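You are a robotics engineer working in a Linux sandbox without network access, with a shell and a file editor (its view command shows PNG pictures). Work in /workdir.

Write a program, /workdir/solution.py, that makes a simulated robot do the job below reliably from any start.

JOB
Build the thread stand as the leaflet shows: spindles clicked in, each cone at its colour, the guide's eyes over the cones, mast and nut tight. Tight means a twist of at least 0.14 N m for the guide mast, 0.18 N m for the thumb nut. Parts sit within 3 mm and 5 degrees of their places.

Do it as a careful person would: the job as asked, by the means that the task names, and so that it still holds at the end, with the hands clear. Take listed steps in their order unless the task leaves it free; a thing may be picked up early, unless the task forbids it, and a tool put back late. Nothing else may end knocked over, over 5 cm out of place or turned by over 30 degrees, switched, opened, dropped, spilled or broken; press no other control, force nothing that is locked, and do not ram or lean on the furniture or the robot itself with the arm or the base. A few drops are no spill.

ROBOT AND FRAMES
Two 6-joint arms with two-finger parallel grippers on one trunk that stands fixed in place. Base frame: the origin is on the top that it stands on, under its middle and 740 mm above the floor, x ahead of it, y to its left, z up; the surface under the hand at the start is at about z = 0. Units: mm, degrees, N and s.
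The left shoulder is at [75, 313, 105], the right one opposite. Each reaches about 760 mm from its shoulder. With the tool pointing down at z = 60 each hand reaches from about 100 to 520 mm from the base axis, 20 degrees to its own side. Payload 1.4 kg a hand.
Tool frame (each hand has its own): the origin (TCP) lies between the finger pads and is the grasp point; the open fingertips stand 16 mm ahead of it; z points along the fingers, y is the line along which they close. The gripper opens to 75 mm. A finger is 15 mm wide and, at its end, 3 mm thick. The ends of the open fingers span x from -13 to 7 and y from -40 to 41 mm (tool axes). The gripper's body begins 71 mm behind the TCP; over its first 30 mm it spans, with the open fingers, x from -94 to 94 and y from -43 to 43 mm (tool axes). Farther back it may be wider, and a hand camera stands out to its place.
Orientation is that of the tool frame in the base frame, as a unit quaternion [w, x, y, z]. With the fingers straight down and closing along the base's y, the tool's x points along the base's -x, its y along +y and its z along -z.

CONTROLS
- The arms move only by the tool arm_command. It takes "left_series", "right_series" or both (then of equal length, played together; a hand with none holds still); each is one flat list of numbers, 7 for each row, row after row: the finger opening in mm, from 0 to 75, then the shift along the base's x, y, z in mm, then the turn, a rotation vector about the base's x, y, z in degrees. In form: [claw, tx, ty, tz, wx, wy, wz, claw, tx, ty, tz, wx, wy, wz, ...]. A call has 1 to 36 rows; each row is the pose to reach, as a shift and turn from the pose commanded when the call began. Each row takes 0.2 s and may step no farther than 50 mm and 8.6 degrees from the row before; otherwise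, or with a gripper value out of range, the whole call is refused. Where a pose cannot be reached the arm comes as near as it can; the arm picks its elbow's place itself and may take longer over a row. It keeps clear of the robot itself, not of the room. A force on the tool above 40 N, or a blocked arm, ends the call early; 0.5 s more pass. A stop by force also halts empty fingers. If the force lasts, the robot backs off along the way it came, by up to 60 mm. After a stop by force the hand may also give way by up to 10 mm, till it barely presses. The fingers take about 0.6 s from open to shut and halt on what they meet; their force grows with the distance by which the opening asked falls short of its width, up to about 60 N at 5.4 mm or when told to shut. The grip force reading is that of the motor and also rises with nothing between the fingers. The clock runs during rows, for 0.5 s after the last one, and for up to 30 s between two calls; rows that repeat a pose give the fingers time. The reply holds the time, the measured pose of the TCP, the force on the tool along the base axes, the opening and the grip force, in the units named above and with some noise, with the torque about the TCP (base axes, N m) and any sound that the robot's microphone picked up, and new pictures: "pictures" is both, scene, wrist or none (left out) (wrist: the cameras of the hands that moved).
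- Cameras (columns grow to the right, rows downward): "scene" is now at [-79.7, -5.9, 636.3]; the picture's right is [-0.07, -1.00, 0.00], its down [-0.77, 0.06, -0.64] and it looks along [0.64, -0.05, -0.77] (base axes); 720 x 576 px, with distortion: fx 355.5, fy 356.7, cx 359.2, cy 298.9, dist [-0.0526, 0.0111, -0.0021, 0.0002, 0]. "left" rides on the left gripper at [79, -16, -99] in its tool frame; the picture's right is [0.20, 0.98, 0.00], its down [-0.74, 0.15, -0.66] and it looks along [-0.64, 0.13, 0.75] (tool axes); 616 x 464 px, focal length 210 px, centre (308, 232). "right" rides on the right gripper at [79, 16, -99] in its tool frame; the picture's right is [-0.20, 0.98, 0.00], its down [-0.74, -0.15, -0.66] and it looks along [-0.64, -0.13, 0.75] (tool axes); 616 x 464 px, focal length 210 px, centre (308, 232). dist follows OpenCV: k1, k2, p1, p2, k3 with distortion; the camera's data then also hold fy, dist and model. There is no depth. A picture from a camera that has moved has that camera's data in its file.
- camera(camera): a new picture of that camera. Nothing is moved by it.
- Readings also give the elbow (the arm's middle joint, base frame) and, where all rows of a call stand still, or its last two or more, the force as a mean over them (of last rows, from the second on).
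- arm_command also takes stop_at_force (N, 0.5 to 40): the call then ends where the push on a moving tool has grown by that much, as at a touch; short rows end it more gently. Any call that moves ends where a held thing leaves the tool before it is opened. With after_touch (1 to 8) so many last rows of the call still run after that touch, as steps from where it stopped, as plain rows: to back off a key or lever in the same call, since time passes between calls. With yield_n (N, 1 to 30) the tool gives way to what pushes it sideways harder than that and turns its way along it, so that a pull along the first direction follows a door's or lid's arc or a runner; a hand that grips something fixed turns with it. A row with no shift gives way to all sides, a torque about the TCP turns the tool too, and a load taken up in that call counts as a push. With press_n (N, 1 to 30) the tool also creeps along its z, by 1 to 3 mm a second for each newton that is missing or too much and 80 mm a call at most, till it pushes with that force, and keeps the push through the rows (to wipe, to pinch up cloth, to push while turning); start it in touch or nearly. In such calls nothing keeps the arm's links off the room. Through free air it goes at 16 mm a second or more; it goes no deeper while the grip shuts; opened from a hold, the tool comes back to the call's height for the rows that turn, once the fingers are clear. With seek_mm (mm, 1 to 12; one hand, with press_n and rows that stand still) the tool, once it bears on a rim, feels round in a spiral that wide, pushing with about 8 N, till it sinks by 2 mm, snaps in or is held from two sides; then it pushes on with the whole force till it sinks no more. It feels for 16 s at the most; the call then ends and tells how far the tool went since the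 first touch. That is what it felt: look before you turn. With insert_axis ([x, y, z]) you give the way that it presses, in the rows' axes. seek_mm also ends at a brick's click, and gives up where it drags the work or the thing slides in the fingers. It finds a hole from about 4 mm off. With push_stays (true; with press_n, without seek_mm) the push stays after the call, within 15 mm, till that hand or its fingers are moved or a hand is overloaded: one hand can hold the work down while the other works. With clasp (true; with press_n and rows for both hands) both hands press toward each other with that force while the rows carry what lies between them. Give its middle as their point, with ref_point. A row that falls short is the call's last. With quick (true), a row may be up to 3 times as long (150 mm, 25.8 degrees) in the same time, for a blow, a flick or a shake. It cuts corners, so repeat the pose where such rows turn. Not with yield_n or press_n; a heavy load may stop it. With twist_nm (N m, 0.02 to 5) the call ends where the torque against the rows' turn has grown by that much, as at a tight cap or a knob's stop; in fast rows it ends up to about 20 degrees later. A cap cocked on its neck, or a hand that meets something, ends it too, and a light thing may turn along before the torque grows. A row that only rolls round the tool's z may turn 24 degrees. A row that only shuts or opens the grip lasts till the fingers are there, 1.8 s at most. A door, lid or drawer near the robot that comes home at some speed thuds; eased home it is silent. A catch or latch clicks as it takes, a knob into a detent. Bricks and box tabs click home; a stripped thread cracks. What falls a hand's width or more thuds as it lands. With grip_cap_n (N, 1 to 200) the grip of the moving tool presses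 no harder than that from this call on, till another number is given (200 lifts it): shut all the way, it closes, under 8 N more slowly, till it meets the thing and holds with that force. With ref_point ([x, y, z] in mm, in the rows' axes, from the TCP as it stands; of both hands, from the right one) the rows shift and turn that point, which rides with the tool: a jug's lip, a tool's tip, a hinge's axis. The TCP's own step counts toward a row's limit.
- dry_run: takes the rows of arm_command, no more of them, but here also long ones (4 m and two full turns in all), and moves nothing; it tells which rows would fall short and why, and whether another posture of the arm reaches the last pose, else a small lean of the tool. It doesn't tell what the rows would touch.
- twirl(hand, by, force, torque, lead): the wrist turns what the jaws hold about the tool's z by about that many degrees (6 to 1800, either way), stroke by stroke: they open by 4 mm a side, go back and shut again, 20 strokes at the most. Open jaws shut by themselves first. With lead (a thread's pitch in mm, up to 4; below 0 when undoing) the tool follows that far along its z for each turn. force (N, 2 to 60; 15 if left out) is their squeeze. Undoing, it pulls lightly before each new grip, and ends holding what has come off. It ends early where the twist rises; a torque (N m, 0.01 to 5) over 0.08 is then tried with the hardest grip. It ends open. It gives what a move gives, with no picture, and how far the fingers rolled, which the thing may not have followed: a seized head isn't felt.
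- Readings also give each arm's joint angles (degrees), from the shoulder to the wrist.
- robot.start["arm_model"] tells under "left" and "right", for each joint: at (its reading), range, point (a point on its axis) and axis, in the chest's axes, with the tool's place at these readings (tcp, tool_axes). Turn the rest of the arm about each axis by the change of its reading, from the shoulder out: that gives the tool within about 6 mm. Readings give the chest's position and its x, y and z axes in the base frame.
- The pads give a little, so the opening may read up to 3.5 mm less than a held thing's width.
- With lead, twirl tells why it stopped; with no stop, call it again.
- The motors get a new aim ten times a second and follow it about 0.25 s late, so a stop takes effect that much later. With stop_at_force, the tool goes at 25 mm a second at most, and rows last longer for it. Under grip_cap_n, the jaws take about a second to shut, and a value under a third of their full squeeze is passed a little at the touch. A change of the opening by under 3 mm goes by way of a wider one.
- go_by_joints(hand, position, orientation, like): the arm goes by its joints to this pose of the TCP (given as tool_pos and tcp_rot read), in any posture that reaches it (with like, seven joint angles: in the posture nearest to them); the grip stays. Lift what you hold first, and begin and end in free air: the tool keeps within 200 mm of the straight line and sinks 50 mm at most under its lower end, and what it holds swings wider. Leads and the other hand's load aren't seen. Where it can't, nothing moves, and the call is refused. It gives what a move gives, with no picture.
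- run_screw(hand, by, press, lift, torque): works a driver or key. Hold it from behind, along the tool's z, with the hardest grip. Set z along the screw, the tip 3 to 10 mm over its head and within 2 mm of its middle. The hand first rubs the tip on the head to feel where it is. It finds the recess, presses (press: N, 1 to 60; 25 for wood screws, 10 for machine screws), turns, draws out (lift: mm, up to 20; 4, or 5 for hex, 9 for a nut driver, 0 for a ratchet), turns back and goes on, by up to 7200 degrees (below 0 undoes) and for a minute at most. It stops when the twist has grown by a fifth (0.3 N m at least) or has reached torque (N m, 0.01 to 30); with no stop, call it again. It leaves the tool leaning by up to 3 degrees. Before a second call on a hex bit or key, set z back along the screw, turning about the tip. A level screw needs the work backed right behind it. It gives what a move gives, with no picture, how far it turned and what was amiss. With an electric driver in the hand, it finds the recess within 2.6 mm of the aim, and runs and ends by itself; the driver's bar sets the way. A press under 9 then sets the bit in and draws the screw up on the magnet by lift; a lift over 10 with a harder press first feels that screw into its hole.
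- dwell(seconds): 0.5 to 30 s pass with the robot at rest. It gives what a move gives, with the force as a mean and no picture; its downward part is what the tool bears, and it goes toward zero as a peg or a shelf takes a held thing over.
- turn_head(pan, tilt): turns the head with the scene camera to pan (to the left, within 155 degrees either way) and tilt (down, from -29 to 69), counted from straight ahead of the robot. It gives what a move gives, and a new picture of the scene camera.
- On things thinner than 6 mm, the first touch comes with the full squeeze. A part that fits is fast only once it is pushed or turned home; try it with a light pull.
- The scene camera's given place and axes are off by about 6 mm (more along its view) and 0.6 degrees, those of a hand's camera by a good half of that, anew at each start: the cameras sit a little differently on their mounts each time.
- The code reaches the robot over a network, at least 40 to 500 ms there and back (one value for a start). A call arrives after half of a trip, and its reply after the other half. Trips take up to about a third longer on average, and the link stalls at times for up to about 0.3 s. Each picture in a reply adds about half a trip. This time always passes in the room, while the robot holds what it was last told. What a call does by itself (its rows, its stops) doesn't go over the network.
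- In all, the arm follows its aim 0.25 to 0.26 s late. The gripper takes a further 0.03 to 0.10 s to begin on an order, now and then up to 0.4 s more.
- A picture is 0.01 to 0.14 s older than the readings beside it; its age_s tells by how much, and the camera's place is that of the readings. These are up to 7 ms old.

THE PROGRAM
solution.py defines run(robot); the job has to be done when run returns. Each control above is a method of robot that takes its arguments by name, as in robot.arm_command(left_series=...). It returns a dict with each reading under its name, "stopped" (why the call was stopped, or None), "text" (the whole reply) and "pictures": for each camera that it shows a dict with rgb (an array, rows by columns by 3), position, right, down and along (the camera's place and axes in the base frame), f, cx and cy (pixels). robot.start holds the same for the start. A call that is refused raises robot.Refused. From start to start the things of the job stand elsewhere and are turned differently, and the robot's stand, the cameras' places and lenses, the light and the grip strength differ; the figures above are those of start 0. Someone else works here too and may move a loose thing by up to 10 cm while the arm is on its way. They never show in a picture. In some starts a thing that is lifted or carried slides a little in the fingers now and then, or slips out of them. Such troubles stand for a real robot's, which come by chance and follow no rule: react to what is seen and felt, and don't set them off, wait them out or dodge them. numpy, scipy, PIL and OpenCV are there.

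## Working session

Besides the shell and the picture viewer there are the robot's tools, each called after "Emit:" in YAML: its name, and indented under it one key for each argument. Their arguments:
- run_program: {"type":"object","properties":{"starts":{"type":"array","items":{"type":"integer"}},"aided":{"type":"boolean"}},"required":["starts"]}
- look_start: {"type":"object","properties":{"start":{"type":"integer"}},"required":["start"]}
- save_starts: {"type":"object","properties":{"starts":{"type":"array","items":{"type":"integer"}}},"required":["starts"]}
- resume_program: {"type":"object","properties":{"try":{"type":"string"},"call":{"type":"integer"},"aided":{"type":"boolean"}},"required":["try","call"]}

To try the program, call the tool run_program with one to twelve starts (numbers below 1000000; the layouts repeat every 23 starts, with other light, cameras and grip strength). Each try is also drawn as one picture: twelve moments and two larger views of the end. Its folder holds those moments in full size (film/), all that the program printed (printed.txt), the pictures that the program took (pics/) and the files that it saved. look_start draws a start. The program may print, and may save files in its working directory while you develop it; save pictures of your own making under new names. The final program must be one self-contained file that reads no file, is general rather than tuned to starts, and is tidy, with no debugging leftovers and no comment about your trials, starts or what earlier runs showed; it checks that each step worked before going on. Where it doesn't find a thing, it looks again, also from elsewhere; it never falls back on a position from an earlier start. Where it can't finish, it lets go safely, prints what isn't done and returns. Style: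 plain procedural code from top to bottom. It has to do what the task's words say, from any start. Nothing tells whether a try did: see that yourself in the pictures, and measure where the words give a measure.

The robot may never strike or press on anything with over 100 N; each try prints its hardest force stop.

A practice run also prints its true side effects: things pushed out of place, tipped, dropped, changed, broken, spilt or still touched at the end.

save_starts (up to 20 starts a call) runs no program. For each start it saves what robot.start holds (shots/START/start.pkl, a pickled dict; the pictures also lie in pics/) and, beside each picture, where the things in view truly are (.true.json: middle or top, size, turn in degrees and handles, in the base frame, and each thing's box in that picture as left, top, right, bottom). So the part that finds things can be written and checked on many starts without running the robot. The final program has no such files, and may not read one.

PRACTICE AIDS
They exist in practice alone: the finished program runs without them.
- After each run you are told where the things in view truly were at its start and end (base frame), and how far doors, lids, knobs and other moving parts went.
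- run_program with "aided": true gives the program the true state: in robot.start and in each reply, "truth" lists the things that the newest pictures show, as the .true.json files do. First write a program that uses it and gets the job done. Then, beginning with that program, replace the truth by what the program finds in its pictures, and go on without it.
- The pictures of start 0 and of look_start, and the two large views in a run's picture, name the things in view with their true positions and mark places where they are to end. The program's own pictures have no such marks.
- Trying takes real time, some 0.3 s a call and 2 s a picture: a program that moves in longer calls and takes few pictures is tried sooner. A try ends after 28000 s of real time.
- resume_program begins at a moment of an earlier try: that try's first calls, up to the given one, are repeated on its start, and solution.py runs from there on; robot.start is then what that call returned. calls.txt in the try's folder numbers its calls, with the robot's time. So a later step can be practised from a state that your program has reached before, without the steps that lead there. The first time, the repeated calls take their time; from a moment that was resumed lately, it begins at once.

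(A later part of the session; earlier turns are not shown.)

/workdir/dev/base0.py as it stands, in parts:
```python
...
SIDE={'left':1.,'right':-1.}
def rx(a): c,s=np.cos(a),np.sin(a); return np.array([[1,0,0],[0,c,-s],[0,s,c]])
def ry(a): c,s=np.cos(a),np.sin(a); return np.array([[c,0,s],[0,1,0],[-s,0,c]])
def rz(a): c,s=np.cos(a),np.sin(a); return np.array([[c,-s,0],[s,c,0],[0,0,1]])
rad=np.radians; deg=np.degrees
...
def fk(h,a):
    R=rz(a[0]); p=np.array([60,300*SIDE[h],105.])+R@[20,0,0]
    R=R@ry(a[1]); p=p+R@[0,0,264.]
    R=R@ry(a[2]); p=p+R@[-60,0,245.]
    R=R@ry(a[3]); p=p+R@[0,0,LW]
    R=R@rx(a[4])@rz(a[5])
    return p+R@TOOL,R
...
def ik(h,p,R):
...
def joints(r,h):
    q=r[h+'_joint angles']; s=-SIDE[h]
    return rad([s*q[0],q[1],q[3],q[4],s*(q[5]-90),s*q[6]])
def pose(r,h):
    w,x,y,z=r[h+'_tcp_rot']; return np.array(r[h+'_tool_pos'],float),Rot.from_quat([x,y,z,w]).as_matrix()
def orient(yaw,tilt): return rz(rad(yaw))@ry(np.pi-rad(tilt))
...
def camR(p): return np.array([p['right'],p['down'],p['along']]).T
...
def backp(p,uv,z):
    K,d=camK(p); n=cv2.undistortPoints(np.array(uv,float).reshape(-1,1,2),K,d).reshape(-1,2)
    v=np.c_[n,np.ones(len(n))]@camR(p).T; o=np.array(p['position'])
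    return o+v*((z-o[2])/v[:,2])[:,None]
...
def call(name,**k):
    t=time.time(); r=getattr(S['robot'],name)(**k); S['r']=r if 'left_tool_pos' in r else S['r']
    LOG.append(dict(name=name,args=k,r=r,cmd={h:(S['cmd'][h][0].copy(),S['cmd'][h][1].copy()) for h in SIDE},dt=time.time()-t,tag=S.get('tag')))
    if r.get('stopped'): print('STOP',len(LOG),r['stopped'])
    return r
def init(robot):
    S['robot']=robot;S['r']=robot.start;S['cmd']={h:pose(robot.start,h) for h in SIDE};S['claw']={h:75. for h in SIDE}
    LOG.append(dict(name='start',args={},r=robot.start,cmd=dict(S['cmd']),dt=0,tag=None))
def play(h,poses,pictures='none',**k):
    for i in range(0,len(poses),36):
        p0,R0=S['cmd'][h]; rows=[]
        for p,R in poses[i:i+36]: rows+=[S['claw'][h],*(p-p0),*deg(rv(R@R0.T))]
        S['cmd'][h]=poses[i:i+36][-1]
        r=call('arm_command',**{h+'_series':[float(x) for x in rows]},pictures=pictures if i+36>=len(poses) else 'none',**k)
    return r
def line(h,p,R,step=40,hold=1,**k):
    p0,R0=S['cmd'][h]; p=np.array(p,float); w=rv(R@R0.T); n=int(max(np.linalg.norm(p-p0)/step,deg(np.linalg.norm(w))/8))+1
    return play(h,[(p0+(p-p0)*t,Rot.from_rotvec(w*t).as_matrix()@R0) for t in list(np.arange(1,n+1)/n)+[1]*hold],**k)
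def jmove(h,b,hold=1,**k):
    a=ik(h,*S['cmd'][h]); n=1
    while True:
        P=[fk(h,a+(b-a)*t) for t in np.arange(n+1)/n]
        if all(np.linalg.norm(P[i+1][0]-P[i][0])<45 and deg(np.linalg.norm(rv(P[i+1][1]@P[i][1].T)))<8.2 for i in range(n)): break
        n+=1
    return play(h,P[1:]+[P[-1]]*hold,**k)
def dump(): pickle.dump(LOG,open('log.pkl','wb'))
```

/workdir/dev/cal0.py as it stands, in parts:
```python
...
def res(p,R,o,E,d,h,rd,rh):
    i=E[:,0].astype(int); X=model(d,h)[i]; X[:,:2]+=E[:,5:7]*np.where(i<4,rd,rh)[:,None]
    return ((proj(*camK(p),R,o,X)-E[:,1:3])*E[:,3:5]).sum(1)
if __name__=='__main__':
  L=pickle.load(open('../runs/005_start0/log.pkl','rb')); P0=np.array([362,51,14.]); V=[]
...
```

```bash
cd /workdir/dev; cat > cal1.py <<'EOF'
from cal0 import *
np.set_printoptions(suppress=True,linewidth=170,precision=2)
V=pickle.load(open('V0.pkl','rb'))
def frames(h,a):
    F=[]; p=np.array([60,300*SIDE[h],105.]); F.append((p,np.array([0,0,1.])))
    R=rz(a[0]); p=p+R@[20,0,0]; F.append((p,R[:,1]))
    R=R@ry(a[1]); p=p+R@[0,0,264.]; F.append((p,R[:,1]))
    R=R@ry(a[2]); p=p+R@[-60,0,245.]; F.append((p,R[:,1]))
    R=R@ry(a[3]); p=p+R@[0,0,LW]; F.append((p,R[:,0]))
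    R=R@rx(a[4]); F.append((p,R[:,2])); return F,R@rz(a[5])
def grav(h,a):
    F,R=frames(h,a); M=[(1,1.3,(F[1][0]+F[2][0])/2),(2,1.,(F[2][0]+F[3][0])/2),(3,.5,(F[3][0]+F[4][0])/2),(4,.4,F[4][0]),(5,.7,F[4][0]+R@[10,0,75])]
    return np.array([sum(np.cross(c-F[j][0],[0,0,-9.81*m])@F[j][1] for i,m,c in M if i>=j) for j in range(6)])/1000
for v in V:
    if v['c']!='scene':
        h=v['c'];p,R=pose(v['e']['r'],h); v['a']=ik(h,p,R); v['m']=(R.T@(v['p']['position']-p),R.T@camR(v['p'])); v['g']=grav(h,v['a'])
        v['dir']=np.sign(v['a']-joints(v['prev']['r'],h))
print(V[2]['m'][0],V[2]['m'][1].round(4).tolist(),V[-1]['m'][0],V[-1]['m'][1].round(4).tolist())
def fit(spec):
    names=list(spec); sig=np.concatenate([spec[n] for n in names]); ix=np.cumsum([0]+[len(spec[n]) for n in names])
    def un(x): return {n:(x*sig)[ix[i]:ix[i+1]] for i,n in enumerate(names)}
    def f(x,per=False):
        P=un(x); out=[]; Rp=rz(rad(P['plate'][3])); p0=np.array([362,51,14.])+P['plate'][:3]; g=np.array([89,55.7,10.3,4.9])+P['geo']
        for v in V:
            h=v['c']; p=dict(v['p']); p['cx']+=P['pp'][0];p['cy']+=P['pp'][1]
            if h=='scene': o=p['position']+P['sc'][:3]; R=Rot.from_rotvec(rad(P['sc'][3:])).as_matrix()@camR(p)
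            else:
                p['f']*=1+P[h+'f'][0]/100; p['dist']=[P[h+'f'][1]/100,0,0,0,0]
                t,Rt=fk(h,v['a']+rad(P[h+'off']+P[h+'flex']*v['g']+P[h+'back']*v['dir']+P[h+'gs']*np.tanh(v['g']/.05)))
                o=t+Rt@(v['m'][0]+P[h+'m'][:3]); R=Rt@v['m'][1]@Rot.from_rotvec(rad(P[h+'m'][3:])).as_matrix()
            out.append(res(p,Rp.T@R,Rp.T@(o-p0),v['E'],*g))
        if per: return out
        return np.concatenate(out+[x*.6])
    s=least_squares(f,np.zeros(len(sig)),max_nfev=8); r=f(s.x,True)
    print('rms',np.concatenate(r).std(),np.array([a.std() for a in r]))
    for n,val in un(s.x).items():
        if abs(val).max()>1e-3: print('  ',n,val)
def spec(flex,back,gs,f):
    S=dict(plate=[10,10,3,2],geo=[2,2,1,1],sc=[4]*3+[.4]*3,pp=[f,f])
    for h in SIDE: S.update({h+'off':[3]*6,h+'flex':[flex]*6,h+'back':[back]*6,h+'gs':[gs]*6,h+'m':[3]*3+[.3]*3,h+'f':[f,f]})
    return S
e=1e-6
fit(spec(e,e,e,e));fit(spec(.5,e,e,e));fit(spec(.5,.3,e,e));fit(spec(.5,.3,.3,e));fit(spec(.5,.3,.3,1))
EOF
python3 cal1.py
```

```text
[ 77.97 -16.88 -99.51] [[0.2022, -0.7385, -0.6432], [0.9794, 0.1511, 0.1345], [-0.0021, -0.6572, 0.7537]] [ 78.66  15.75 -99.4 ] [[-0.2021, -0.7376, -0.6443], [0.9794, -0.1532, -0.1318], [-0.0015, -0.6576, 0.7534]]
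rms 0.5679506215532836 [0.23 0.25 0.32 0.43 0.78 0.38 0.48 0.94 0.55 0.81 0.62 0.54 0.38 0.41 0.5  1.07 0.43 0.58 0.44 0.56 0.33 0.4  0.45 0.48 0.92 0.98 0.53 0.56 0.45 0.41 0.4 ]
   plate [-14.47   2.49   2.42  -0.31]
   geo [1.14 0.8  0.14 0.07]
   sc [-18.74   3.83  12.92   0.29   0.17  -0.68]
   leftoff [-1.58 -0.84  1.4   0.37 -3.9   1.69]
   leftm [ 0.93  2.29 -1.77 -0.7  -0.12 -0.19]
   rightoff [-0.61 -0.09  1.09  0.75 -2.74  0.4 ]
   rightm [-3.76 -0.49  5.98  0.36 -0.22 -0.4 ]
rms 0.5385701515046979 [0.23 0.25 0.35 0.45 0.59 0.34 0.52 0.73 0.63 0.7  0.51 0.39 0.39 0.42 0.43 1.04 0.3  0.6  0.43 0.57 0.32 0.32 0.43 0.48 0.95 1.06 0.46 0.5  0.37 0.47 0.28]
   plate [-14.96   5.85   3.81  -0.03]
   geo [0.87 0.67 0.11 0.06]
   sc [-17.85   4.84  12.41   0.31   0.16  -0.39]
   leftoff [-1.15 -2.38  3.16 -0.33 -3.85  1.78]
   leftflex [ 0.    0.14 -0.1   0.19 -1.19 -0.03]
   leftm [-0.35  1.94 -4.94 -0.51 -0.08 -0.09]
   rightoff [-0.29  0.63 -0.42  1.07 -2.73  0.44]
   rightflex [-0.   -0.03  0.11  0.19 -0.23  0.01]
   rightm [-4.57 -0.41  6.47  0.38 -0.24 -0.43]
rms 0.37083036432148875 [0.25 0.26 0.38 0.34 0.31 0.34 0.26 0.43 0.33 0.36 0.42 0.25 0.45 0.36 0.2  0.33 0.26 0.23 0.43 0.27 0.36 0.29 0.36 0.31 0.44 0.6  0.47 0.34 0.52 0.31 0.58]
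   plate [-11.71   5.25   5.89  -0.12]
   geo [-0.03  0.07  0.01  0.01]
   sc [-10.64   5.19   8.08   0.34   0.12  -0.48]
   leftoff [-1.11 -1.01  1.09  0.42 -4.1   1.77]
   leftflex [ 0.    0.06  0.    0.1  -0.29 -0.02]
   leftback [-0.19 -0.04 -0.01 -0.04 -0.1  -0.15]
   leftm [-1.17  2.37 -2.22 -0.56 -0.14 -0.07]
   rightoff [-0.55  1.32 -1.01  1.3  -2.68  0.08]
   rightflex [-0.   -0.04  0.06  0.28 -0.18 -0.04]
   rightback [-0.13 -0.06 -0.02 -0.03 -0.03 -0.1 ]
   rightm [-5.59 -0.39  6.82  0.33 -0.35 -0.31]
rms 0.3654459390983777 [0.25 0.27 0.37 0.35 0.32 0.36 0.24 0.36 0.32 0.32 0.42 0.24 0.44 0.35 0.21 0.33 0.28 0.23 0.38 0.28 0.35 0.27 0.35 0.3  0.47 0.56 0.46 0.34 0.5  0.34 0.61]
   plate [-11.6    5.01   3.99  -0.2 ]
   geo [-0.04  0.05  0.01  0.01]
   sc [-10.33   5.47   6.39   0.34   0.15  -0.56]
   leftoff [-1.15 -1.05  1.06 -0.33 -4.12  1.82]
   leftflex [-0.    0.06  0.06 -0.   -0.22 -0.01]
   leftback [-0.18 -0.05 -0.   -0.03 -0.09 -0.13]
   leftgs [ 0.   -0.01  0.01  0.48 -0.03 -0.07]
   leftm [-1.02  2.42 -1.6  -0.53 -0.15 -0.09]
   rightoff [-0.58  1.19 -0.76  1.07 -2.67  0.15]
   rightflex [-0.   -0.03  0.04  0.44 -0.46 -0.04]
   rightback [-0.12 -0.05 -0.01 -0.02 -0.02 -0.09]
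   rightgs [-0.    0.01 -0.01  0.14  0.1  -0.27]
   rightm [-5.22 -0.39  8.47  0.25 -0.34 -0.31]
rms 0.3592712470573955 [0.25 0.27 0.38 0.33 0.3  0.35 0.25 0.36 0.33 0.31 0.4  0.25 0.44 0.34 0.2  0.34 0.28 0.24 0.39 0.28 0.34 0.26 0.34 0.25 0.48 0.55 0.43 0.35 0.48 0.35 0.57]
   plate [-11.65   4.95   4.13  -0.22]
   geo [-0.12  0.01 -0.01  0.  ]
   sc [-10.07   5.45   5.99   0.33   0.18  -0.58]
   pp [0.17 0.22]
   leftoff [-1.18 -1.05  1.   -0.29 -4.13  1.79]
   leftflex [-0.    0.06  0.07 -0.03 -0.13 -0.01]
   leftback [-0.18 -0.05 -0.   -0.03 -0.09 -0.13]
   leftgs [ 0.   -0.01  0.01  0.46 -0.04 -0.06]
   leftm [-1.81  2.77 -0.42 -0.59 -0.14 -0.08]
   leftf [-0.25 -0.56]
   rightoff [-0.59  1.26 -1.16  1.17 -2.67  0.14]
   rightflex [-0.   -0.03  0.07  0.49 -0.44 -0.04]
   rightback [-0.13 -0.05 -0.02 -0.03 -0.02 -0.09]
   rightgs [ 0.    0.01 -0.01  0.27  0.14 -0.26]
   rightm [-3.87  0.01  7.68  0.18 -0.31 -0.3 ]
   rightf [0.58 0.79]
```

```bash
cd /workdir/dev; python3 -c "
from base0 import *
np.set_printoptions(suppress=True,linewidth=170,precision=2)
L=pickle.load(open('../runs/005_start0/log.pkl','rb'))
p=L[5]['r']['pictures']['scene']
print(backp(p,[(571,338),(515,338)],5))
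for e in L[8:16]:
  for c,p in e['r']['pictures'].items():
    t,R=pose(e['r'],c); print(R.T@(p['position']-t),p['age_s'],(R.T@camR(p))[:,2]*100)
"
cat > e2.py <<'EOF'
CAM={h:np.array([79,-16*SIDE[h],-99.]) for h in SIDE}
OFF={'left':rad([-1.11,-1.3,1.09,0.5,-4.1,1.77]),'right':rad([-0.55,1.1,-.7,1.45,-2.68,0.08])}
def go(h,p,y,t,pic='wrist',lin=False):
    a=ik(h,np.array(p,float),orient(y,t))
    if a is None: print('no',h,p,y,t); return
    if lin: return line(h,*fk(h,a-OFF[h]),pictures=pic)
    return jmove(h,a-OFF[h],pictures=pic)
def park(h):
    a=ik(h,*S['cmd'][h]); jmove(h,np.r_[a[0],rad([-30,85,50,0,0])]); jmove(h,rad([0,-65,72,85,0,0]))
def ikk(h,p,R):
    return
def run(robot):
    init(robot)
    try:
        for h in SIDE:
            a=ik(h,*S['cmd'][h]); jmove(h,np.r_[a[0],rad([-15,85,70,0,0])])
        h='left'
        jmove(h,rad([-20,-15,85,70,0,0]))
        S['tag']='leaf'
        for p in [[595,170,250],[595,-20,250],[585,-20,180],[585,170,180]]: go(h,p,0,70)
        go(h,[330,130,230],-90,0)
        S['tag']='grip'
        h='right'
        go(h,[330,-50,330],90,70)
        go('left',[350,130,200],0,0,'none')
        call('camera',camera='right')
        go('left',[350,130,200],-179,0,'none')
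        call('camera',camera='right')
        jmove('left',rad([-20,-15,85,70,0,0]))
        S['tag']='parts'
        go(h,[300,-170,250],30,10,'none')
        go(h,[202,-180,200],60,0,'none')
        go(h,[202,-180,50],60,0,lin=True)
        go(h,[230,-200,60],0,0,lin=True)
        go(h,[230,-200,250],0,0,'none',lin=True)
        go(h,[430,-240,150],0,15)
        jmove(h,rad([0,-15,85,70,0,0]))
        go(h,[250,-420,235],-35,10)
        jmove(h,rad([-35,-35,85,70,0,0]))
        h='left'
        go(h,[250,-100,200],-85,70,'none')
        go(h,[255,-340,280],-85,85)
        go(h,[255,-335,190],-85,75,lin=True)
        go(h,[255,-330,110],-85,60,lin=True)
        go(h,[255,-250,80],-85,50,lin=True)
        go(h,[200,-140,70],-85,45,lin=True)
        go(h,[250,-100,200],-85,50,'none',lin=True)
        go(h,[340,330,200],0,20,'none')
        go(h,[345,365,75],0,15,lin=True)
        go(h,[450,320,130],0,45,lin=True)
        go(h,[270,230,130],-20,0,'none',lin=True)
        go(h,[270,230,45],-20,0,lin=True)
    finally: dump()
EOF
cat base0.py e2.py > ../solution.py
cat > show.py <<'EOF'
import sys,pickle,cv2,numpy as np,glob
def load(n):
    return pickle.load(open(sorted(glob.glob(f'/workdir/runs/{int(n):03d}_*/log.pkl'))[0],'rb'))
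def tile(P,n):
    h=max(p.shape[0] for p in P);w=max(p.shape[1] for p in P)
    P=[cv2.copyMakeBorder(np.ascontiguousarray(p),0,h-p.shape[0],0,w-p.shape[1],0) for p in P]
    while len(P)%n: P.append(P[0]*0)
    return np.vstack([np.hstack(P[i:i+n]) for i in range(0,len(P),n)])
if __name__=='__main__':
    L=load(sys.argv[1]); P=[]
    for k,e in enumerate(L):
        if str(e['tag']) in sys.argv[2:] or str(k) in sys.argv[2:]:
            for c,p in e['r'].get('pictures',{}).items():
                im=np.ascontiguousarray(p['rgb'][...,::-1] if c=='scene' else p['rgb'][::-1,::-1,::-1]); cv2.putText(im,f'{k} {c}',(5,18),0,.6,(0,255,255),2); P.append(im)
    cv2.imwrite('/workdir/v/a.jpg',tile(P,min(len(P),2 if len(P)==4 else 3)),[1,95])
EOF
```

```text
[[ 255.54 -428.75    5.  ]
 [ 256.47 -313.08    5.  ]]
[ 78.12 -16.08 -99.77] 0.032 [-64.26  13.33  75.45]
[ 77.97 -16.88 -99.51] 0.044 [-64.32  13.45  75.37]
[ 78.35 -15.59 -99.45] 0.028 [-64.19  13.26  75.52]
[ 78.32 -15.81 -99.16] 0.029 [-64.22  13.45  75.46]
[ 78.31 -16.07 -99.63] 0.03 [-64.29  13.27  75.43]
[ 78.79 -15.42 -99.88] 0.041 [-64.2   13.24  75.52]
[ 78.18 -15.7  -99.83] 0.042 [-64.24  13.34  75.47]
[ 77.79 -16.89 -99.63] 0.054 [-64.3   13.44  75.4 ]
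```

```bash
cd /workdir/dev; sed -i "s/-179,0,'none'/-140,0,'none'/; s/rad(\[-35,-35,85,70,0,0\]))/rad([-35,-35,85,70,0,0])); jmove(h,rad([-85,-15,85,70,0,0]))/" e2.py; cat base0.py e2.py > ../solution.py
cat > cal2.py <<'EOF'
exec(open('cal1.py').read().split('e=1e-6')[0])
e=1e-6
M={h:(np.mean([v['m'][0] for v in V if v['c']==h],0),Rot.from_matrix([v['m'][1] for v in V if v['c']==h]).mean().as_matrix()) for h in SIDE}
print(M['left'][0],M['left'][1].round(4).tolist(),M['right'][0],M['right'][1].round(4).tolist())
for v in V:
  if v['c']!='scene':
    h=v['c']; v['m']=M[h]; v['tool']=v['a']; v['jo']=joints(v['e']['r'],h); R=camR(v['p'])@M[h][1].T; v['cam']=ik(h,v['p']['position']-R@M[h][0],R)
for v in V[2:12]: print(deg(v['cam']-v['jo']),deg(v['tool']-v['jo']),v['dir'])
for src in ['tool','jo','cam']:
  for v in V:
    if v['c']!='scene': v['a']=v[src]
  print(src); fit(spec(.2,.3,e,e))
EOF
python3 cal2.py | grep -v flex
```

```text
[ 77.97 -16.88 -99.51] [[0.2022, -0.7385, -0.6432], [0.9794, 0.1511, 0.1345], [-0.0021, -0.6572, 0.7537]] [ 78.66  15.75 -99.4 ] [[-0.2021, -0.7376, -0.6443], [0.9794, -0.1532, -0.1318], [-0.0015, -0.6576, 0.7534]]
[ 78.31 -16.07 -99.56] [[0.2026, -0.739, -0.6425], [0.9793, 0.1524, 0.1335], [-0.0007, -0.6562, 0.7546]] [ 78.52  16.16 -99.46] [[-0.2034, -0.7382, -0.6432], [0.9791, -0.1539, -0.1331], [-0.0007, -0.6568, 0.754]]
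[-0.05  0.2  -0.28  0.13 -0.03 -0.04] [-0.03 -0.06  0.09 -0.06  0.05 -0.02] [-1. -1.  1.  1. -1. -1.]
[ 0.15  0.16 -0.23  0.14  0.01  0.13] [ 0.13 -0.01 -0.07  0.03  0.01  0.08] [ 1.  1.  1. -1.  1.  1.]
[0.12 0.12 0.01 0.02 0.1  0.13] [ 0.08  0.07 -0.02  0.11  0.11  0.16] [ 1. -1.  1. -1. -1. -1.]
[ 0.1   0.03 -0.01  0.12  0.07  0.15] [-0.05 -0.03  0.09 -0.02  0.03 -0.04] [ 1. -1. -1.  1.  1.  1.]
[ 0.01  0.05 -0.05  0.08 -0.04  0.03] [-0.06  0.03  0.04  0.01 -0.08 -0.02] [-1.  1. -1. -1. -1. -1.]
[-0.01  0.15 -0.27  0.12 -0.01 -0.03] [ 0.   -0.09  0.11 -0.02  0.05  0.02] [ 1.  1. -1.  1. -1. -1.]
[ 0.22  0.12 -0.09  0.11  0.02  0.21] [ 0.06  0.05  0.   -0.03  0.01  0.03] [ 1. -1.  1. -1.  1.  1.]
[ 0.1  -0.01 -0.05 -0.   -0.03  0.05] [ 0.04  0.08 -0.12  0.03 -0.01 -0.04] [-1. -1.  1. -1. -1. -1.]
[-0.03  0.03 -0.08  0.02  0.02  0.04] [-0.01 -0.05 -0.04  0.07  0.1   0.04] [-1. -1.  1. -1. -1. -1.]
[ 0.01  0.08 -0.07 -0.01  0.08  0.1 ] [-0.02 -0.02  0.02 -0.09  0.06  0.05] [ 1.  1. -1.  1.  1.  1.]
tool
rms 0.37653092042405006 [0.25 0.27 0.29 0.31 0.32 0.31 0.27 0.51 0.37 0.34 0.41 0.29 0.44 0.29 0.2  0.36 0.28 0.19 0.41 0.28 0.5  0.34 0.35 0.3  0.42 0.56 0.48 0.36 0.61 0.34 0.56]
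   plate [-13.27   5.82   6.26   0.05]
   geo [-0.33 -0.12 -0.03 -0.  ]
   sc [-10.4    4.92   6.63   0.32   0.14  -0.32]
   leftoff [-1.17 -0.91  2.75  0.57 -4.15  1.6 ]
   leftback [-0.18 -0.04 -0.   -0.04 -0.07 -0.16]
   leftm [-0.75  1.83 -0.87 -0.6  -0.09 -0.1 ]
   rightoff [-0.42  0.95 -1.16  1.27 -2.75  0.06]
   rightback [-0.12 -0.08 -0.03 -0.02 -0.01 -0.1 ]
   rightm [-5.75 -0.16  7.52  0.42 -0.4  -0.36]
jo
rms 0.42189171965849104 [0.24 0.26 0.4  0.41 0.3  0.41 0.32 0.46 0.44 0.57 0.51 0.45 0.47 0.51 0.27 0.32 0.27 0.4  0.42 0.48 0.56 0.32 0.36 0.35 0.46 0.56 0.52 0.35 0.54 0.26 0.56]
   plate [-12.74   6.7    6.09  -0.01]
   geo [0.38 0.37 0.06 0.04]
   sc [-13.67   5.45  10.97   0.35   0.11  -0.37]
   leftoff [-1.01 -1.24  0.43  0.85 -4.16  1.82]
   leftback [-0.18 -0.11 -0.05 -0.05 -0.08 -0.11]
   leftm [ 0.53  2.26 -2.94 -0.62 -0.2  -0.22]
   rightoff [-0.48  1.44 -2.45  1.4  -2.91  0.08]
   rightback [-0.09 -0.07 -0.12 -0.09  0.   -0.1 ]
   rightm [-5.07  0.47  6.27  0.44 -0.53 -0.49]
cam
rms 0.371564092203527 [0.25 0.27 0.38 0.34 0.31 0.34 0.26 0.42 0.34 0.36 0.42 0.25 0.45 0.37 0.2  0.33 0.27 0.23 0.44 0.27 0.35 0.29 0.37 0.31 0.45 0.59 0.48 0.34 0.53 0.31 0.58]
   plate [-11.72   5.31   5.77  -0.11]
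   geo [-0.03  0.06  0.01  0.01]
   sc [-10.6    5.2    7.94   0.34   0.13  -0.47]
   leftoff [-1.11 -1.05  0.81  0.47 -4.09  1.82]
   leftback [-0.19 -0.04 -0.01 -0.03 -0.1  -0.15]
   leftm [-1.09  2.23 -1.84 -0.57 -0.09 -0.11]
   rightoff [-0.55  1.32 -0.98  1.29 -2.67  0.08]
   rightback [-0.13 -0.06 -0.02 -0.03 -0.03 -0.1 ]
   rightm [-5.59 -0.4   6.93  0.33 -0.34 -0.31]
```

Emit:
run_program:
  starts: [0]
  aided: true

```text
start 0: the program ran to its end; ended at 67 s after 29 calls; force stops 0; side effects: none; picture: runs/006_start0/film.png
truly, at the start (base frame, mm): felt pad middle [177.0, 162.0, 5.0], turned -60.0 degrees; cone adapter middle [363.0, 368.0, 17.0], turned -119.0 degrees; red overlock cone middle [565.0, -216.0, 53.0], turned 169.0 degrees; felt pad middle [279.0, 229.0, 5.0], turned -56.0 degrees; cone adapter middle [436.0, 359.0, 17.0], turned 91.0 degrees; blue overlock cone middle [396.0, -340.0, 53.0], turned -42.0 degrees; felt pad middle [514.0, 158.0, 5.0], turned 83.0 degrees; cone adapter middle [521.0, 513.0, 17.0], turned -22.0 degrees; yellow overlock cone middle [535.0, -307.0, 53.0], turned 134.0 degrees; felt pad middle [399.0, 257.0, 5.0], turned 137.0 degrees; cone adapter middle [347.0, 444.0, 17.0], turned 1.0 degrees; green overlock cone middle [444.0, -235.0, 53.0], turned 74.0 degrees; thread guide middle [202.0, -180.0, 8.0], turned -75.0 degrees; spindle middle [501.0, 382.0, 62.0], turned -91.0 degrees; spindle middle [500.0, 338.0, 62.0], turned -91.0 degrees; spindle middle [499.0, 294.0, 62.0], turned -91.0 degrees
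truly, at the end (base frame, mm): felt pad middle [177.0, 162.0, 5.0], turned -60.0 degrees; cone adapter middle [363.0, 368.0, 17.0], turned -119.0 degrees; red overlock cone middle [565.0, -216.0, 53.0], turned 169.0 degrees; felt pad middle [279.0, 229.0, 5.0], turned -56.0 degrees; cone adapter middle [436.0, 359.0, 17.0], turned 91.0 degrees; blue overlock cone middle [396.0, -340.0, 53.0], turned -42.0 degrees; felt pad middle [514.0, 158.0, 5.0], turned 83.0 degrees; cone adapter middle [521.0, 513.0, 17.0], turned -22.0 degrees; yellow overlock cone middle [535.0, -307.0, 53.0], turned 134.0 degrees; felt pad middle [399.0, 257.0, 5.0], turned 137.0 degrees; cone adapter middle [347.0, 444.0, 17.0], turned 1.0 degrees; green overlock cone middle [444.0, -235.0, 53.0], turned 74.0 degrees; thread guide middle [202.0, -180.0, 8.0], turned -75.0 degrees; spindle middle [501.0, 382.0, 62.0], turned -91.0 degrees; spindle middle [500.0, 338.0, 62.0], turned -91.0 degrees; spindle middle [499.0, 294.0, 62.0], turned -91.0 degrees
no left [330, 130, 230] -90 0
no left [350, 130, 200] 0 0
no left [350, 130, 200] -140 0
no right [300, -170, 250] 30 10
no right [202, -180, 200] 60 0
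no right [230, -200, 250] 0 0
no right [250, -420, 235] -35 10
```

```bash
cd /workdir/dev; python3 show.py 6 leaf; cp ../v/a.jpg ../v/b.jpg; python3 show.py 6 parts
```

```text
(no output)
```

View /workdir/v/b.jpg

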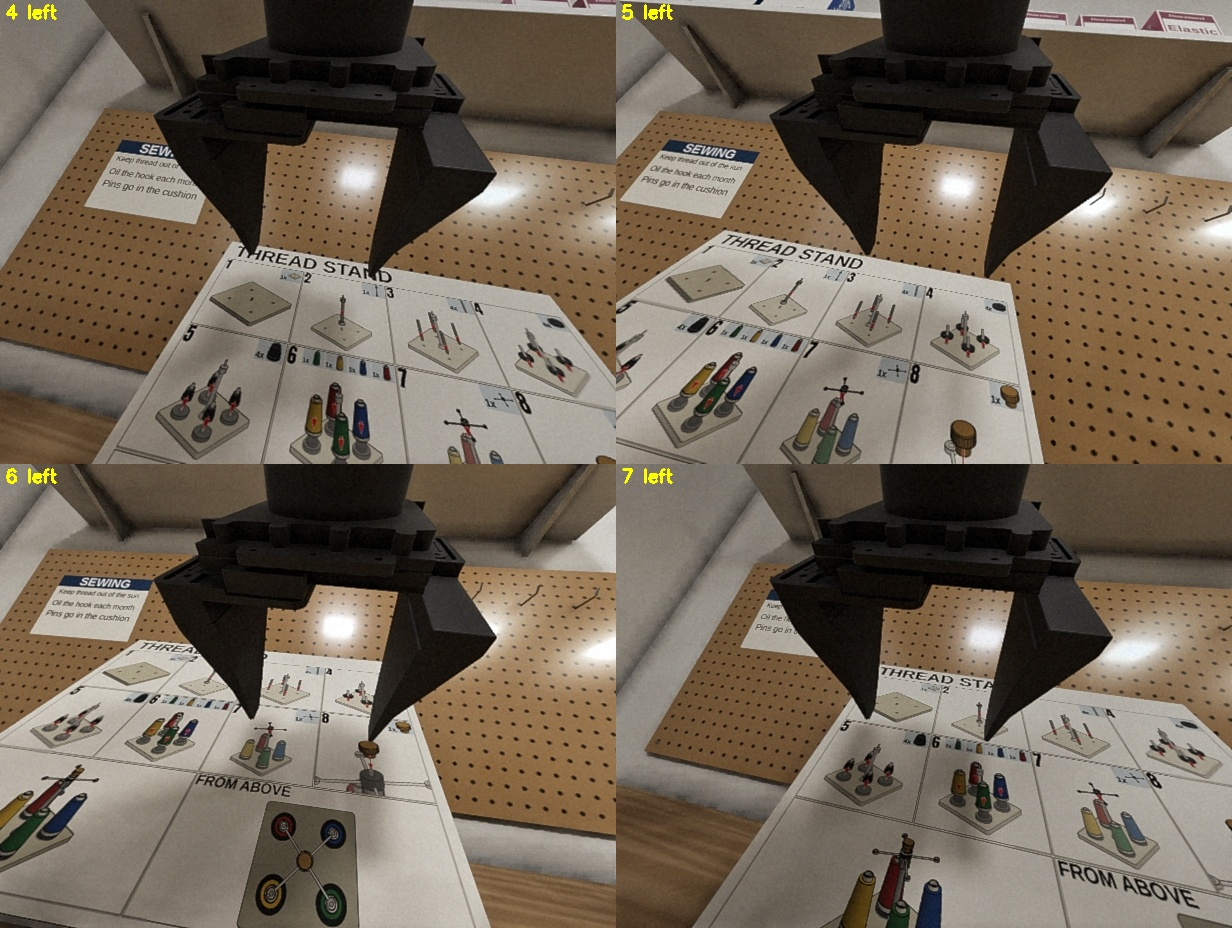

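View /workdir/v/a.jpg

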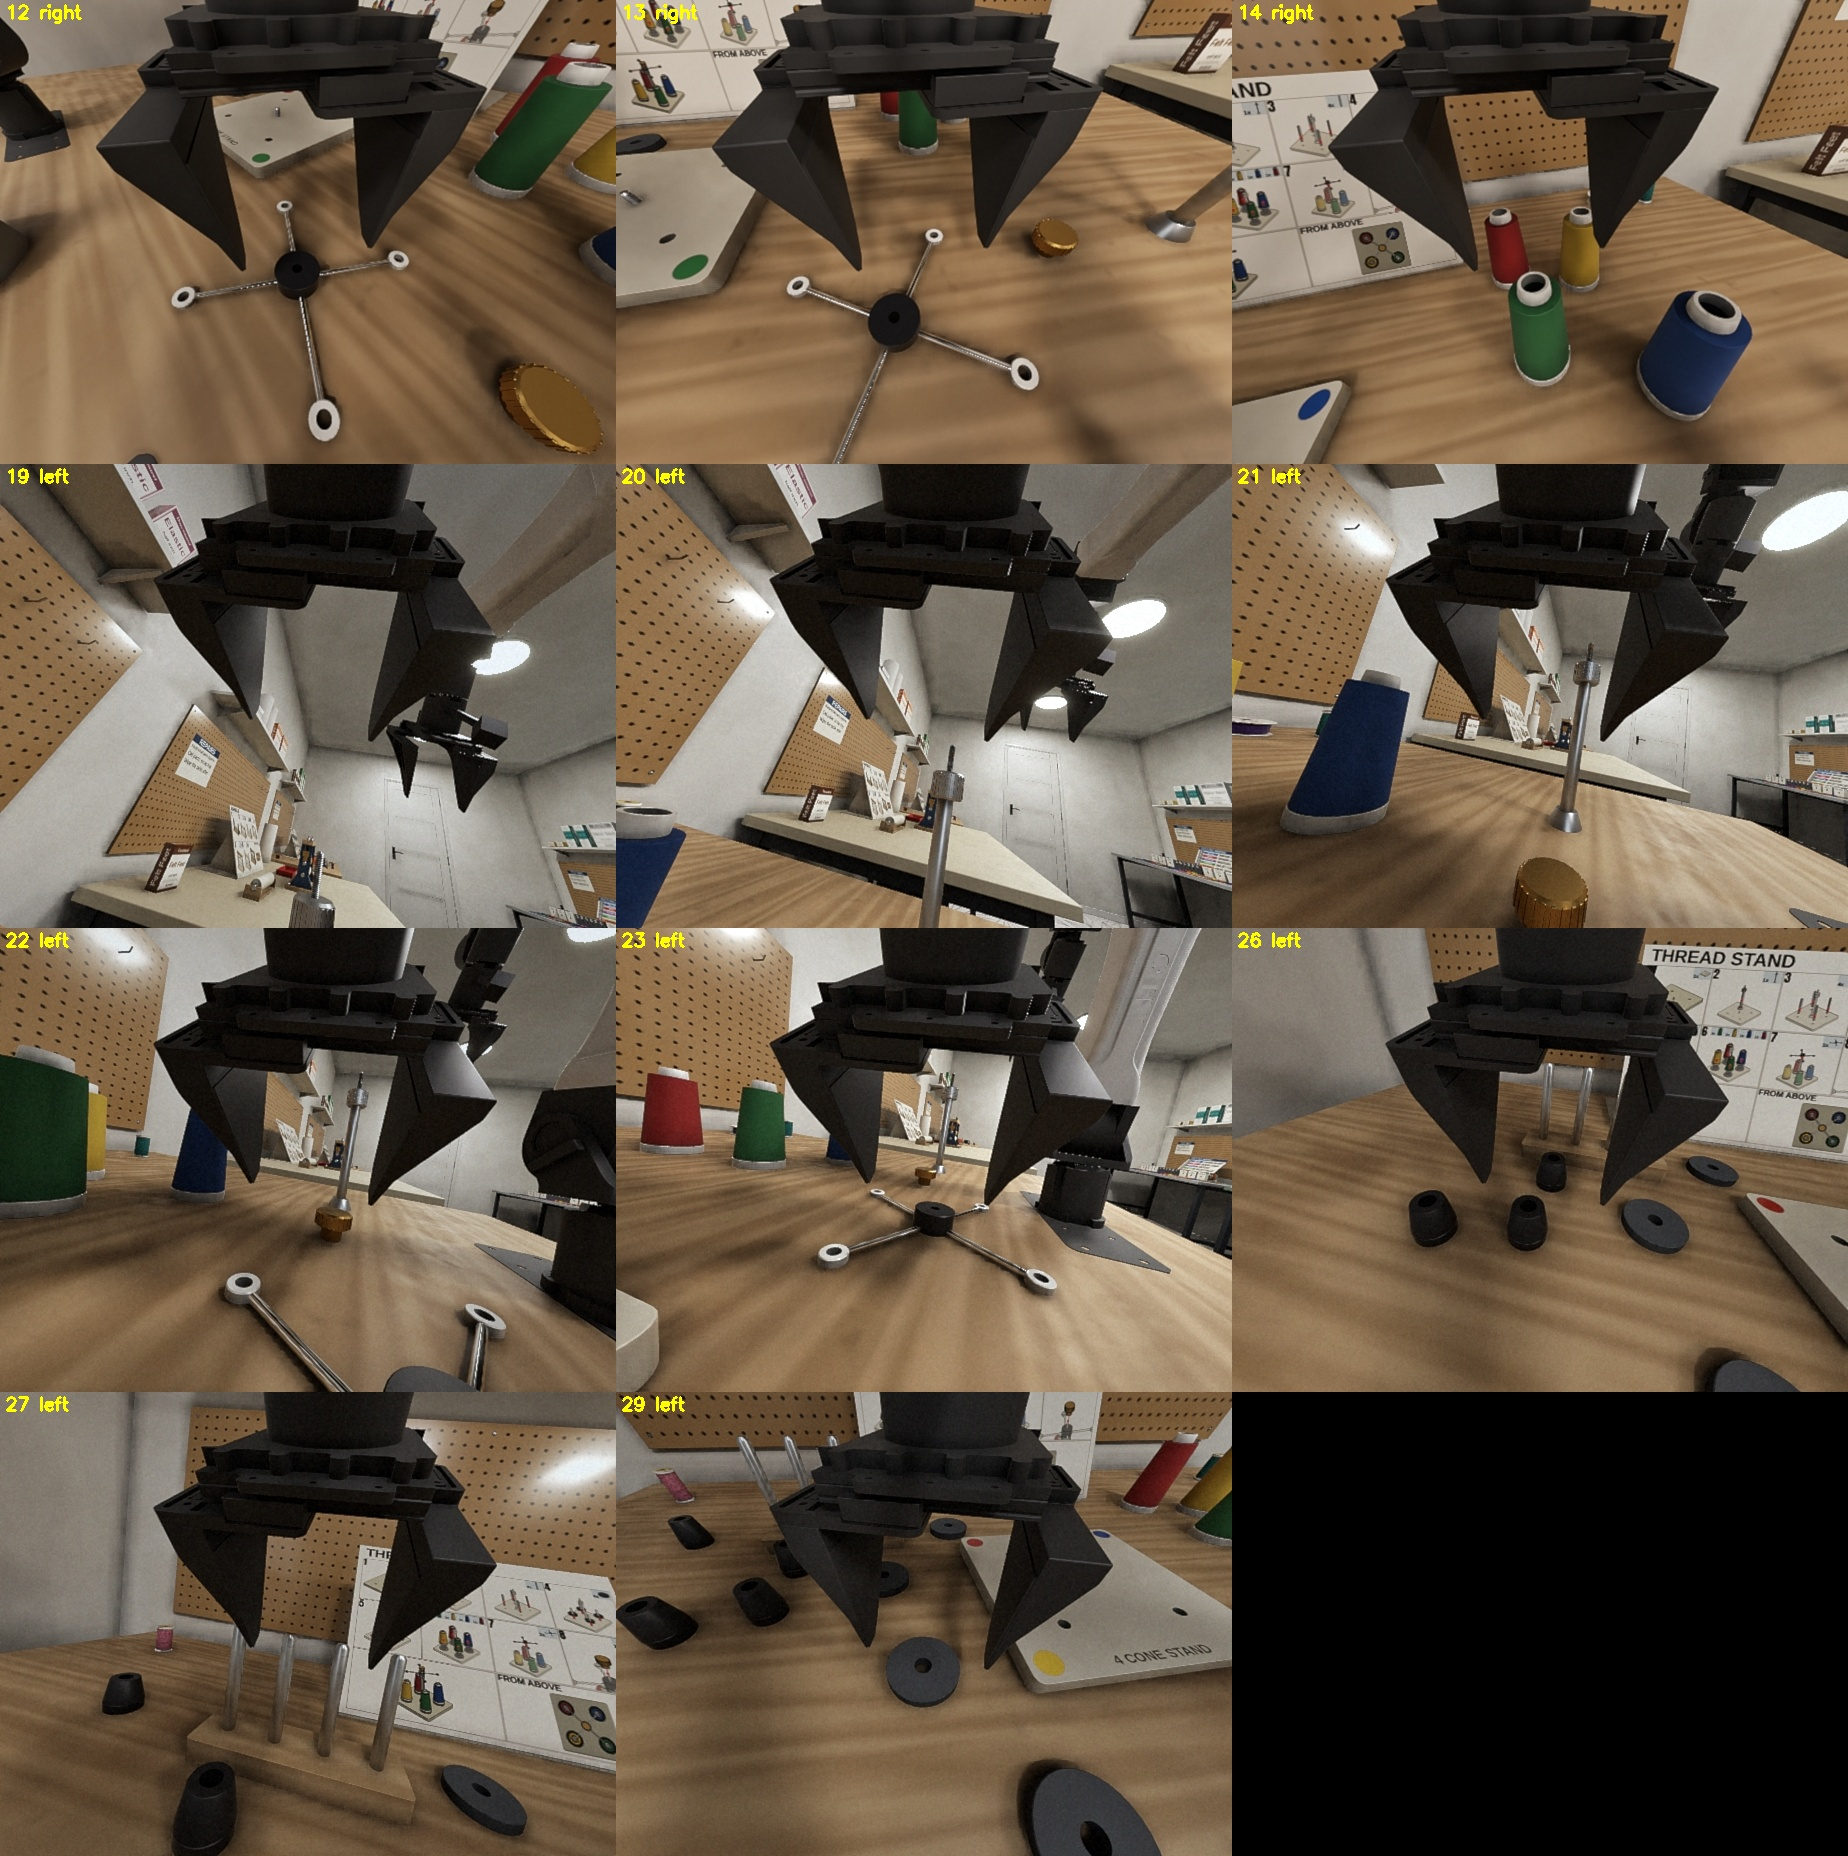

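```bash
cd /workdir/dev; cat > e3.py <<'EOF'
def quat(R): x,y,z,w=Rot.from_matrix(R).as_quat(); return [w,x,y,z]
def run(robot):
    init(robot)
    try:
        for h in SIDE:
            a=ik(h,*S['cmd'][h]); jmove(h,np.r_[a[0],rad([-15,85,70,0,0])])
        h='left'
        jmove(h,rad([-20,-15,85,70,0,0]))
        jmove('right',rad([30,-15,85,70,0,0]))
        jmove('right',ik('right',np.array([370,-60,330.]),orient(70,60)))
        S['tag']='grip'
        for y in [-110,-65,-20,25]:
            a=ik(h,np.array([420,120,200.]),orient(-25,25)@rz(rad(-25-y))); jmove(h,a); call('camera',camera='right')
        S['tag']='fing'
        a=ik(h,np.array([350,90,90.]),orient(-35,20)); jmove(h,a)
        for g in [75,56,36,24,12,0]:
            S['claw'][h]=g; r=play(h,[S['cmd'][h]]*2,pictures='wrist'); print(g,r[h+'_finger_gap'],r[h+'_grasp_force'],r['clock'])
        S['claw'][h]=40;play(h,[S['cmd'][h]])
        S['tag']='fric'
        a=ik(h,np.array([350,90,110.]),orient(-35,20)); p,R=fk(h,a); S['cmd'][h]=(p,R)
        r=call('go_by_joints',hand=h,position=list(p),orientation=quat(R)); print(r['text'][:200],r['clock'])
        for s in [.5,2,5]: call('dwell',seconds=s)
        for d in [3,3.2,3.4,3.6,3.8,4,4.5,5,4.5,4,3.5,3,2.5,2,1.8,1.6,1.4,0,0,0,2,2.5,3]:
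            play(h,[fk(h,a+rad(d)*np.array([1,1,-1,1,1,1]))])
        for amp,n in [(2,8),(2.5,10),(-2.5,10),(1.6,6),(-1.6,6)]:
            jmove(h,a+np.sign(amp)*rad(3)*np.array([1,1,-1,1,1,1]))
            play(h,[fk(h,a+rad(amp)*(-1)**i*(1-i/n)*np.array([.4,1,-1,.7,-.7,.8])) for i in range(n+1)])
    finally: dump()
EOF
cat base0.py e3.py > ../solution.py; python3 -c "
from base0 import *
np.set_printoptions(suppress=True,linewidth=170,precision=2)
print(ik('right',np.array([370,-60,330.]),orient(70,60)))
for y in [-110,-65,-20,25]: print(ik('left',np.array([420,120,200.]),orient(-25,25)@rz(rad(-25-y))))
for z in [175,215]:
 for r in [250,300,350,400,450,500,550]:
  o=[]
  for t in [10,20,30,40,50,60,70]:
    Y=[y for y in range(0,150,2) if ik('left',np.array([60+r,300,z]),orient(y,t)) is not None]
    o.append(f'{t}:{Y[0]}-{Y[-1]}' if Y else f'{t}:-')
  print(z,r,o)
"
```

```text
[ 0.44  0.01  1.27  0.98 -0.66 -0.46]
[-0.6   0.16  1.43  1.12 -0.07  1.34]
[-0.54  0.28  1.24  1.19 -0.05  0.6 ]
[-0.46  0.31  1.17  1.22 -0.01 -0.1 ]
[-0.37  0.25  1.29  1.17  0.03 -0.82]
175 250 ['10:0-92', '20:0-86', '30:0-80', '40:0-76', '50:0-72', '60:0-66', '70:0-62']
175 300 ['10:0-90', '20:0-84', '30:0-82', '40:0-78', '50:0-76', '60:0-72', '70:0-68']
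175 350 ['10:0-72', '20:0-78', '30:0-80', '40:0-78', '50:0-76', '60:0-74', '70:0-70']
175 400 ['10:-', '20:0-66', '30:0-72', '40:0-74', '50:0-74', '60:0-74', '70:0-72']
175 450 ['10:-', '20:0-40', '30:0-62', '40:0-68', '50:0-72', '60:0-72', '70:0-72']
175 500 ['10:-', '20:-', '30:0-38', '40:0-58', '50:0-64', '60:0-68', '70:0-70']
175 550 ['10:-', '20:-', '30:-', '40:0-32', '50:0-50', '60:0-60', '70:0-66']
215 250 ['10:0-22', '20:0-58', '30:0-64', '40:0-64', '50:0-64', '60:0-60', '70:0-58']
215 300 ['10:-', '20:0-58', '30:0-66', '40:0-68', '50:0-68', '60:0-66', '70:0-64']
215 350 ['10:-', '20:0-52', '30:0-64', '40:0-68', '50:0-70', '60:0-68', '70:0-68']
215 400 ['10:-', '20:0-34', '30:0-58', '40:0-66', '50:0-68', '60:0-70', '70:0-70']
215 450 ['10:-', '20:-', '30:0-44', '40:0-58', '50:0-64', '60:0-68', '70:0-70']
215 500 ['10:-', '20:-', '30:-', '40:0-44', '50:0-56', '60:0-64', '70:0-68']
215 550 ['10:-', '20:-', '30:-', '40:-', '50:0-40', '60:0-54', '70:0-62']
```

Emit:
run_program:
  starts: [0,4]

```text
start 0: the program ran to its end; ended at 94 s after 58 calls; force stops 0; side effects: none; picture: runs/007_start0/film.png
truly, at the start (base frame, mm): felt pad middle [177.0, 162.0, 5.0], turned -60.0 degrees; cone adapter middle [363.0, 368.0, 17.0], turned -119.0 degrees; red overlock cone middle [565.0, -216.0, 53.0], turned 169.0 degrees; felt pad middle [279.0, 229.0, 5.0], turned -56.0 degrees; cone adapter middle [436.0, 359.0, 17.0], turned 91.0 degrees; blue overlock cone middle [396.0, -340.0, 53.0], turned -42.0 degrees; felt pad middle [514.0, 158.0, 5.0], turned 83.0 degrees; cone adapter middle [521.0, 513.0, 17.0], turned -22.0 degrees; yellow overlock cone middle [535.0, -307.0, 53.0], turned 134.0 degrees; felt pad middle [399.0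, 257.0, 5.0], turned 137.0 degrees; cone adapter middle [347.0, 444.0, 17.0], turned 1.0 degrees; green overlock cone middle [444.0, -235.0, 53.0], turned 74.0 degrees; thread guide middle [202.0, -180.0, 8.0], turned -75.0 degrees; spindle middle [501.0, 382.0, 62.0], turned -91.0 degrees; spindle middle [500.0, 338.0, 62.0], turned -91.0 degrees; spindle middle [499.0, 294.0, 62.0], turned -91.0 degrees
truly, at the end (base frame, mm): felt pad middle [177.0, 162.0, 5.0], turned -60.0 degrees; cone adapter middle [363.0, 368.0, 17.0], turned -119.0 degrees; red overlock cone middle [565.0, -216.0, 53.0], turned 169.0 degrees; felt pad middle [279.0, 229.0, 5.0], turned -56.0 degrees; cone adapter middle [436.0, 359.0, 17.0], turned 91.0 degrees; blue overlock cone middle [396.0, -340.0, 53.0], turned -42.0 degrees; felt pad middle [514.0, 158.0, 5.0], turned 83.0 degrees; yellow overlock cone middle [535.0, -307.0, 53.0], turned 134.0 degrees; felt pad middle [399.0, 257.0, 5.0], turned 137.0 degrees; cone adapter middle [347.0, 444.0, 17.0], turned 1.0 degrees; green overlock cone middle [444.0, -235.0, 53.0], turned 74.0 degrees; thread guide middle [202.0, -180.0, 8.0], turned -75.0 degrees; spindle middle [501.0, 382.0, 62.0], turned -91.0 degrees; spindle middle [500.0, 338.0, 62.0], turned -91.0 degrees; spindle middle [499.0, 294.0, 62.0], turned -91.0 degrees; spindle middle [498.0, 250.0, 62.0], turned -91.0 degrees
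75 74.9 0.1 28.0
56 56.2 0.0 29.7
36 36.0 0.0 31.4
24 24.1 0.1 33.0
12 11.9 0.0 34.5
0 0.0 46.2 36.0
clock: 38.6
left_tool_pos: [351.2, 89.5, 99.2]
left_tcp_rot: [0.157, 0.291, 0.942, -0.053]
left_wrist_force: [0.6, -0.3, 0.2]
left_wrist_torque: [-0.04, 0.0, 0.01]
left_finger_gap: 40.0
left_grasp_for 38.6

start 4: the program ran to its end; ended at 79 s after 58 calls; force stops 0; side effects: ts cone3 is still touched; picture: runs/007_start4/film.png
truly, at the start (base frame, mm): felt pad middle [264.0, 482.0, 5.0], turned 58.0 degrees; red overlock cone middle [425.0, 3.0, 53.0], turned -97.0 degrees; felt pad middle [131.0, 423.0, 5.0], turned 69.0 degrees; cone adapter middle [277.0, 598.0, 17.0], turned -175.0 degrees; blue overlock cone middle [324.0, -131.0, 53.0], turned 40.0 degrees; felt pad middle [254.0, 682.0, 5.0], turned 122.0 degrees; cone adapter middle [336.0, 632.0, 17.0], turned -33.0 degrees; yellow overlock cone middle [503.0, -5.0, 53.0], turned -172.0 degrees; felt pad middle [153.0, 656.0, 5.0], turned -84.0 degrees; green overlock cone middle [356.0, 129.0, 53.0], turned 51.0 degrees; thread guide middle [168.0, 74.0, 8.0], turned 148.0 degrees; spindle middle [433.0, 600.0, 62.0], turned -87.0 degrees; spindle middle [435.0, 556.0, 62.0], turned -87.0 degrees; spindle middle [437.0, 512.0, 62.0], turned -87.0 degrees; spindle middle [439.0, 468.0, 62.0], turned -87.0 degrees; guide mast middle [198.0, -93.0, 96.0], turned 82.0 degrees
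truly, at the end (base frame, mm): felt pad middle [264.0, 482.0, 5.0], turned 58.0 degrees; cone adapter middle [311.0, 771.0, 17.0], turned 53.0 degrees; red overlock cone middle [425.0, 3.0, 53.0], turned -97.0 degrees; felt pad middle [131.0, 423.0, 5.0], turned 69.0 degrees; cone adapter middle [277.0, 598.0, 17.0], turned -175.0 degrees; blue overlock cone middle [324.0, -131.0, 53.0], turned 40.0 degrees; felt pad middle [254.0, 682.0, 5.0], turned 122.0 degrees; cone adapter middle [336.0, 632.0, 17.0], turned -33.0 degrees; yellow overlock cone middle [503.0, -5.0, 53.0], turned -172.0 degrees; felt pad middle [153.0, 656.0, 5.0], turned -84.0 degrees; cone adapter middle [396.0, 787.0, 17.0], turned 10.0 degrees; green overlock cone middle [359.0, 128.0, 53.0], turned 51.0 degrees; thread guide middle [168.0, 74.0, 8.0], turned 148.0 degrees; guide mast middle [198.0, -93.0, 96.0], turned 82.0 degrees; thumb nut middle [468.0, 83.0, 12.0], turned -54.0 degrees; thread stand base middle [304.0, 300.0, 15.0], turned -90.0 degrees
75 74.9 0.1 25.0
56 56.0 0.5 26.3
36 36.0 0.3 27.6
24 24.1 0.0 28.9
12 12.2 0.1 30.2
0 0.0 40.2 31.5
clock: 33.5
left_tool_pos: [352.9, 89.8, 103.4]
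left_tcp_rot: [0.168, 0.297, 0.939, -0.054]
left_wrist_force: [-0.2, 0.5, -0.7]
left_wrist_torque: [-0.01, -0.03, -0.04]
left_finger_gap: 39.9
left_gras 33.5
```

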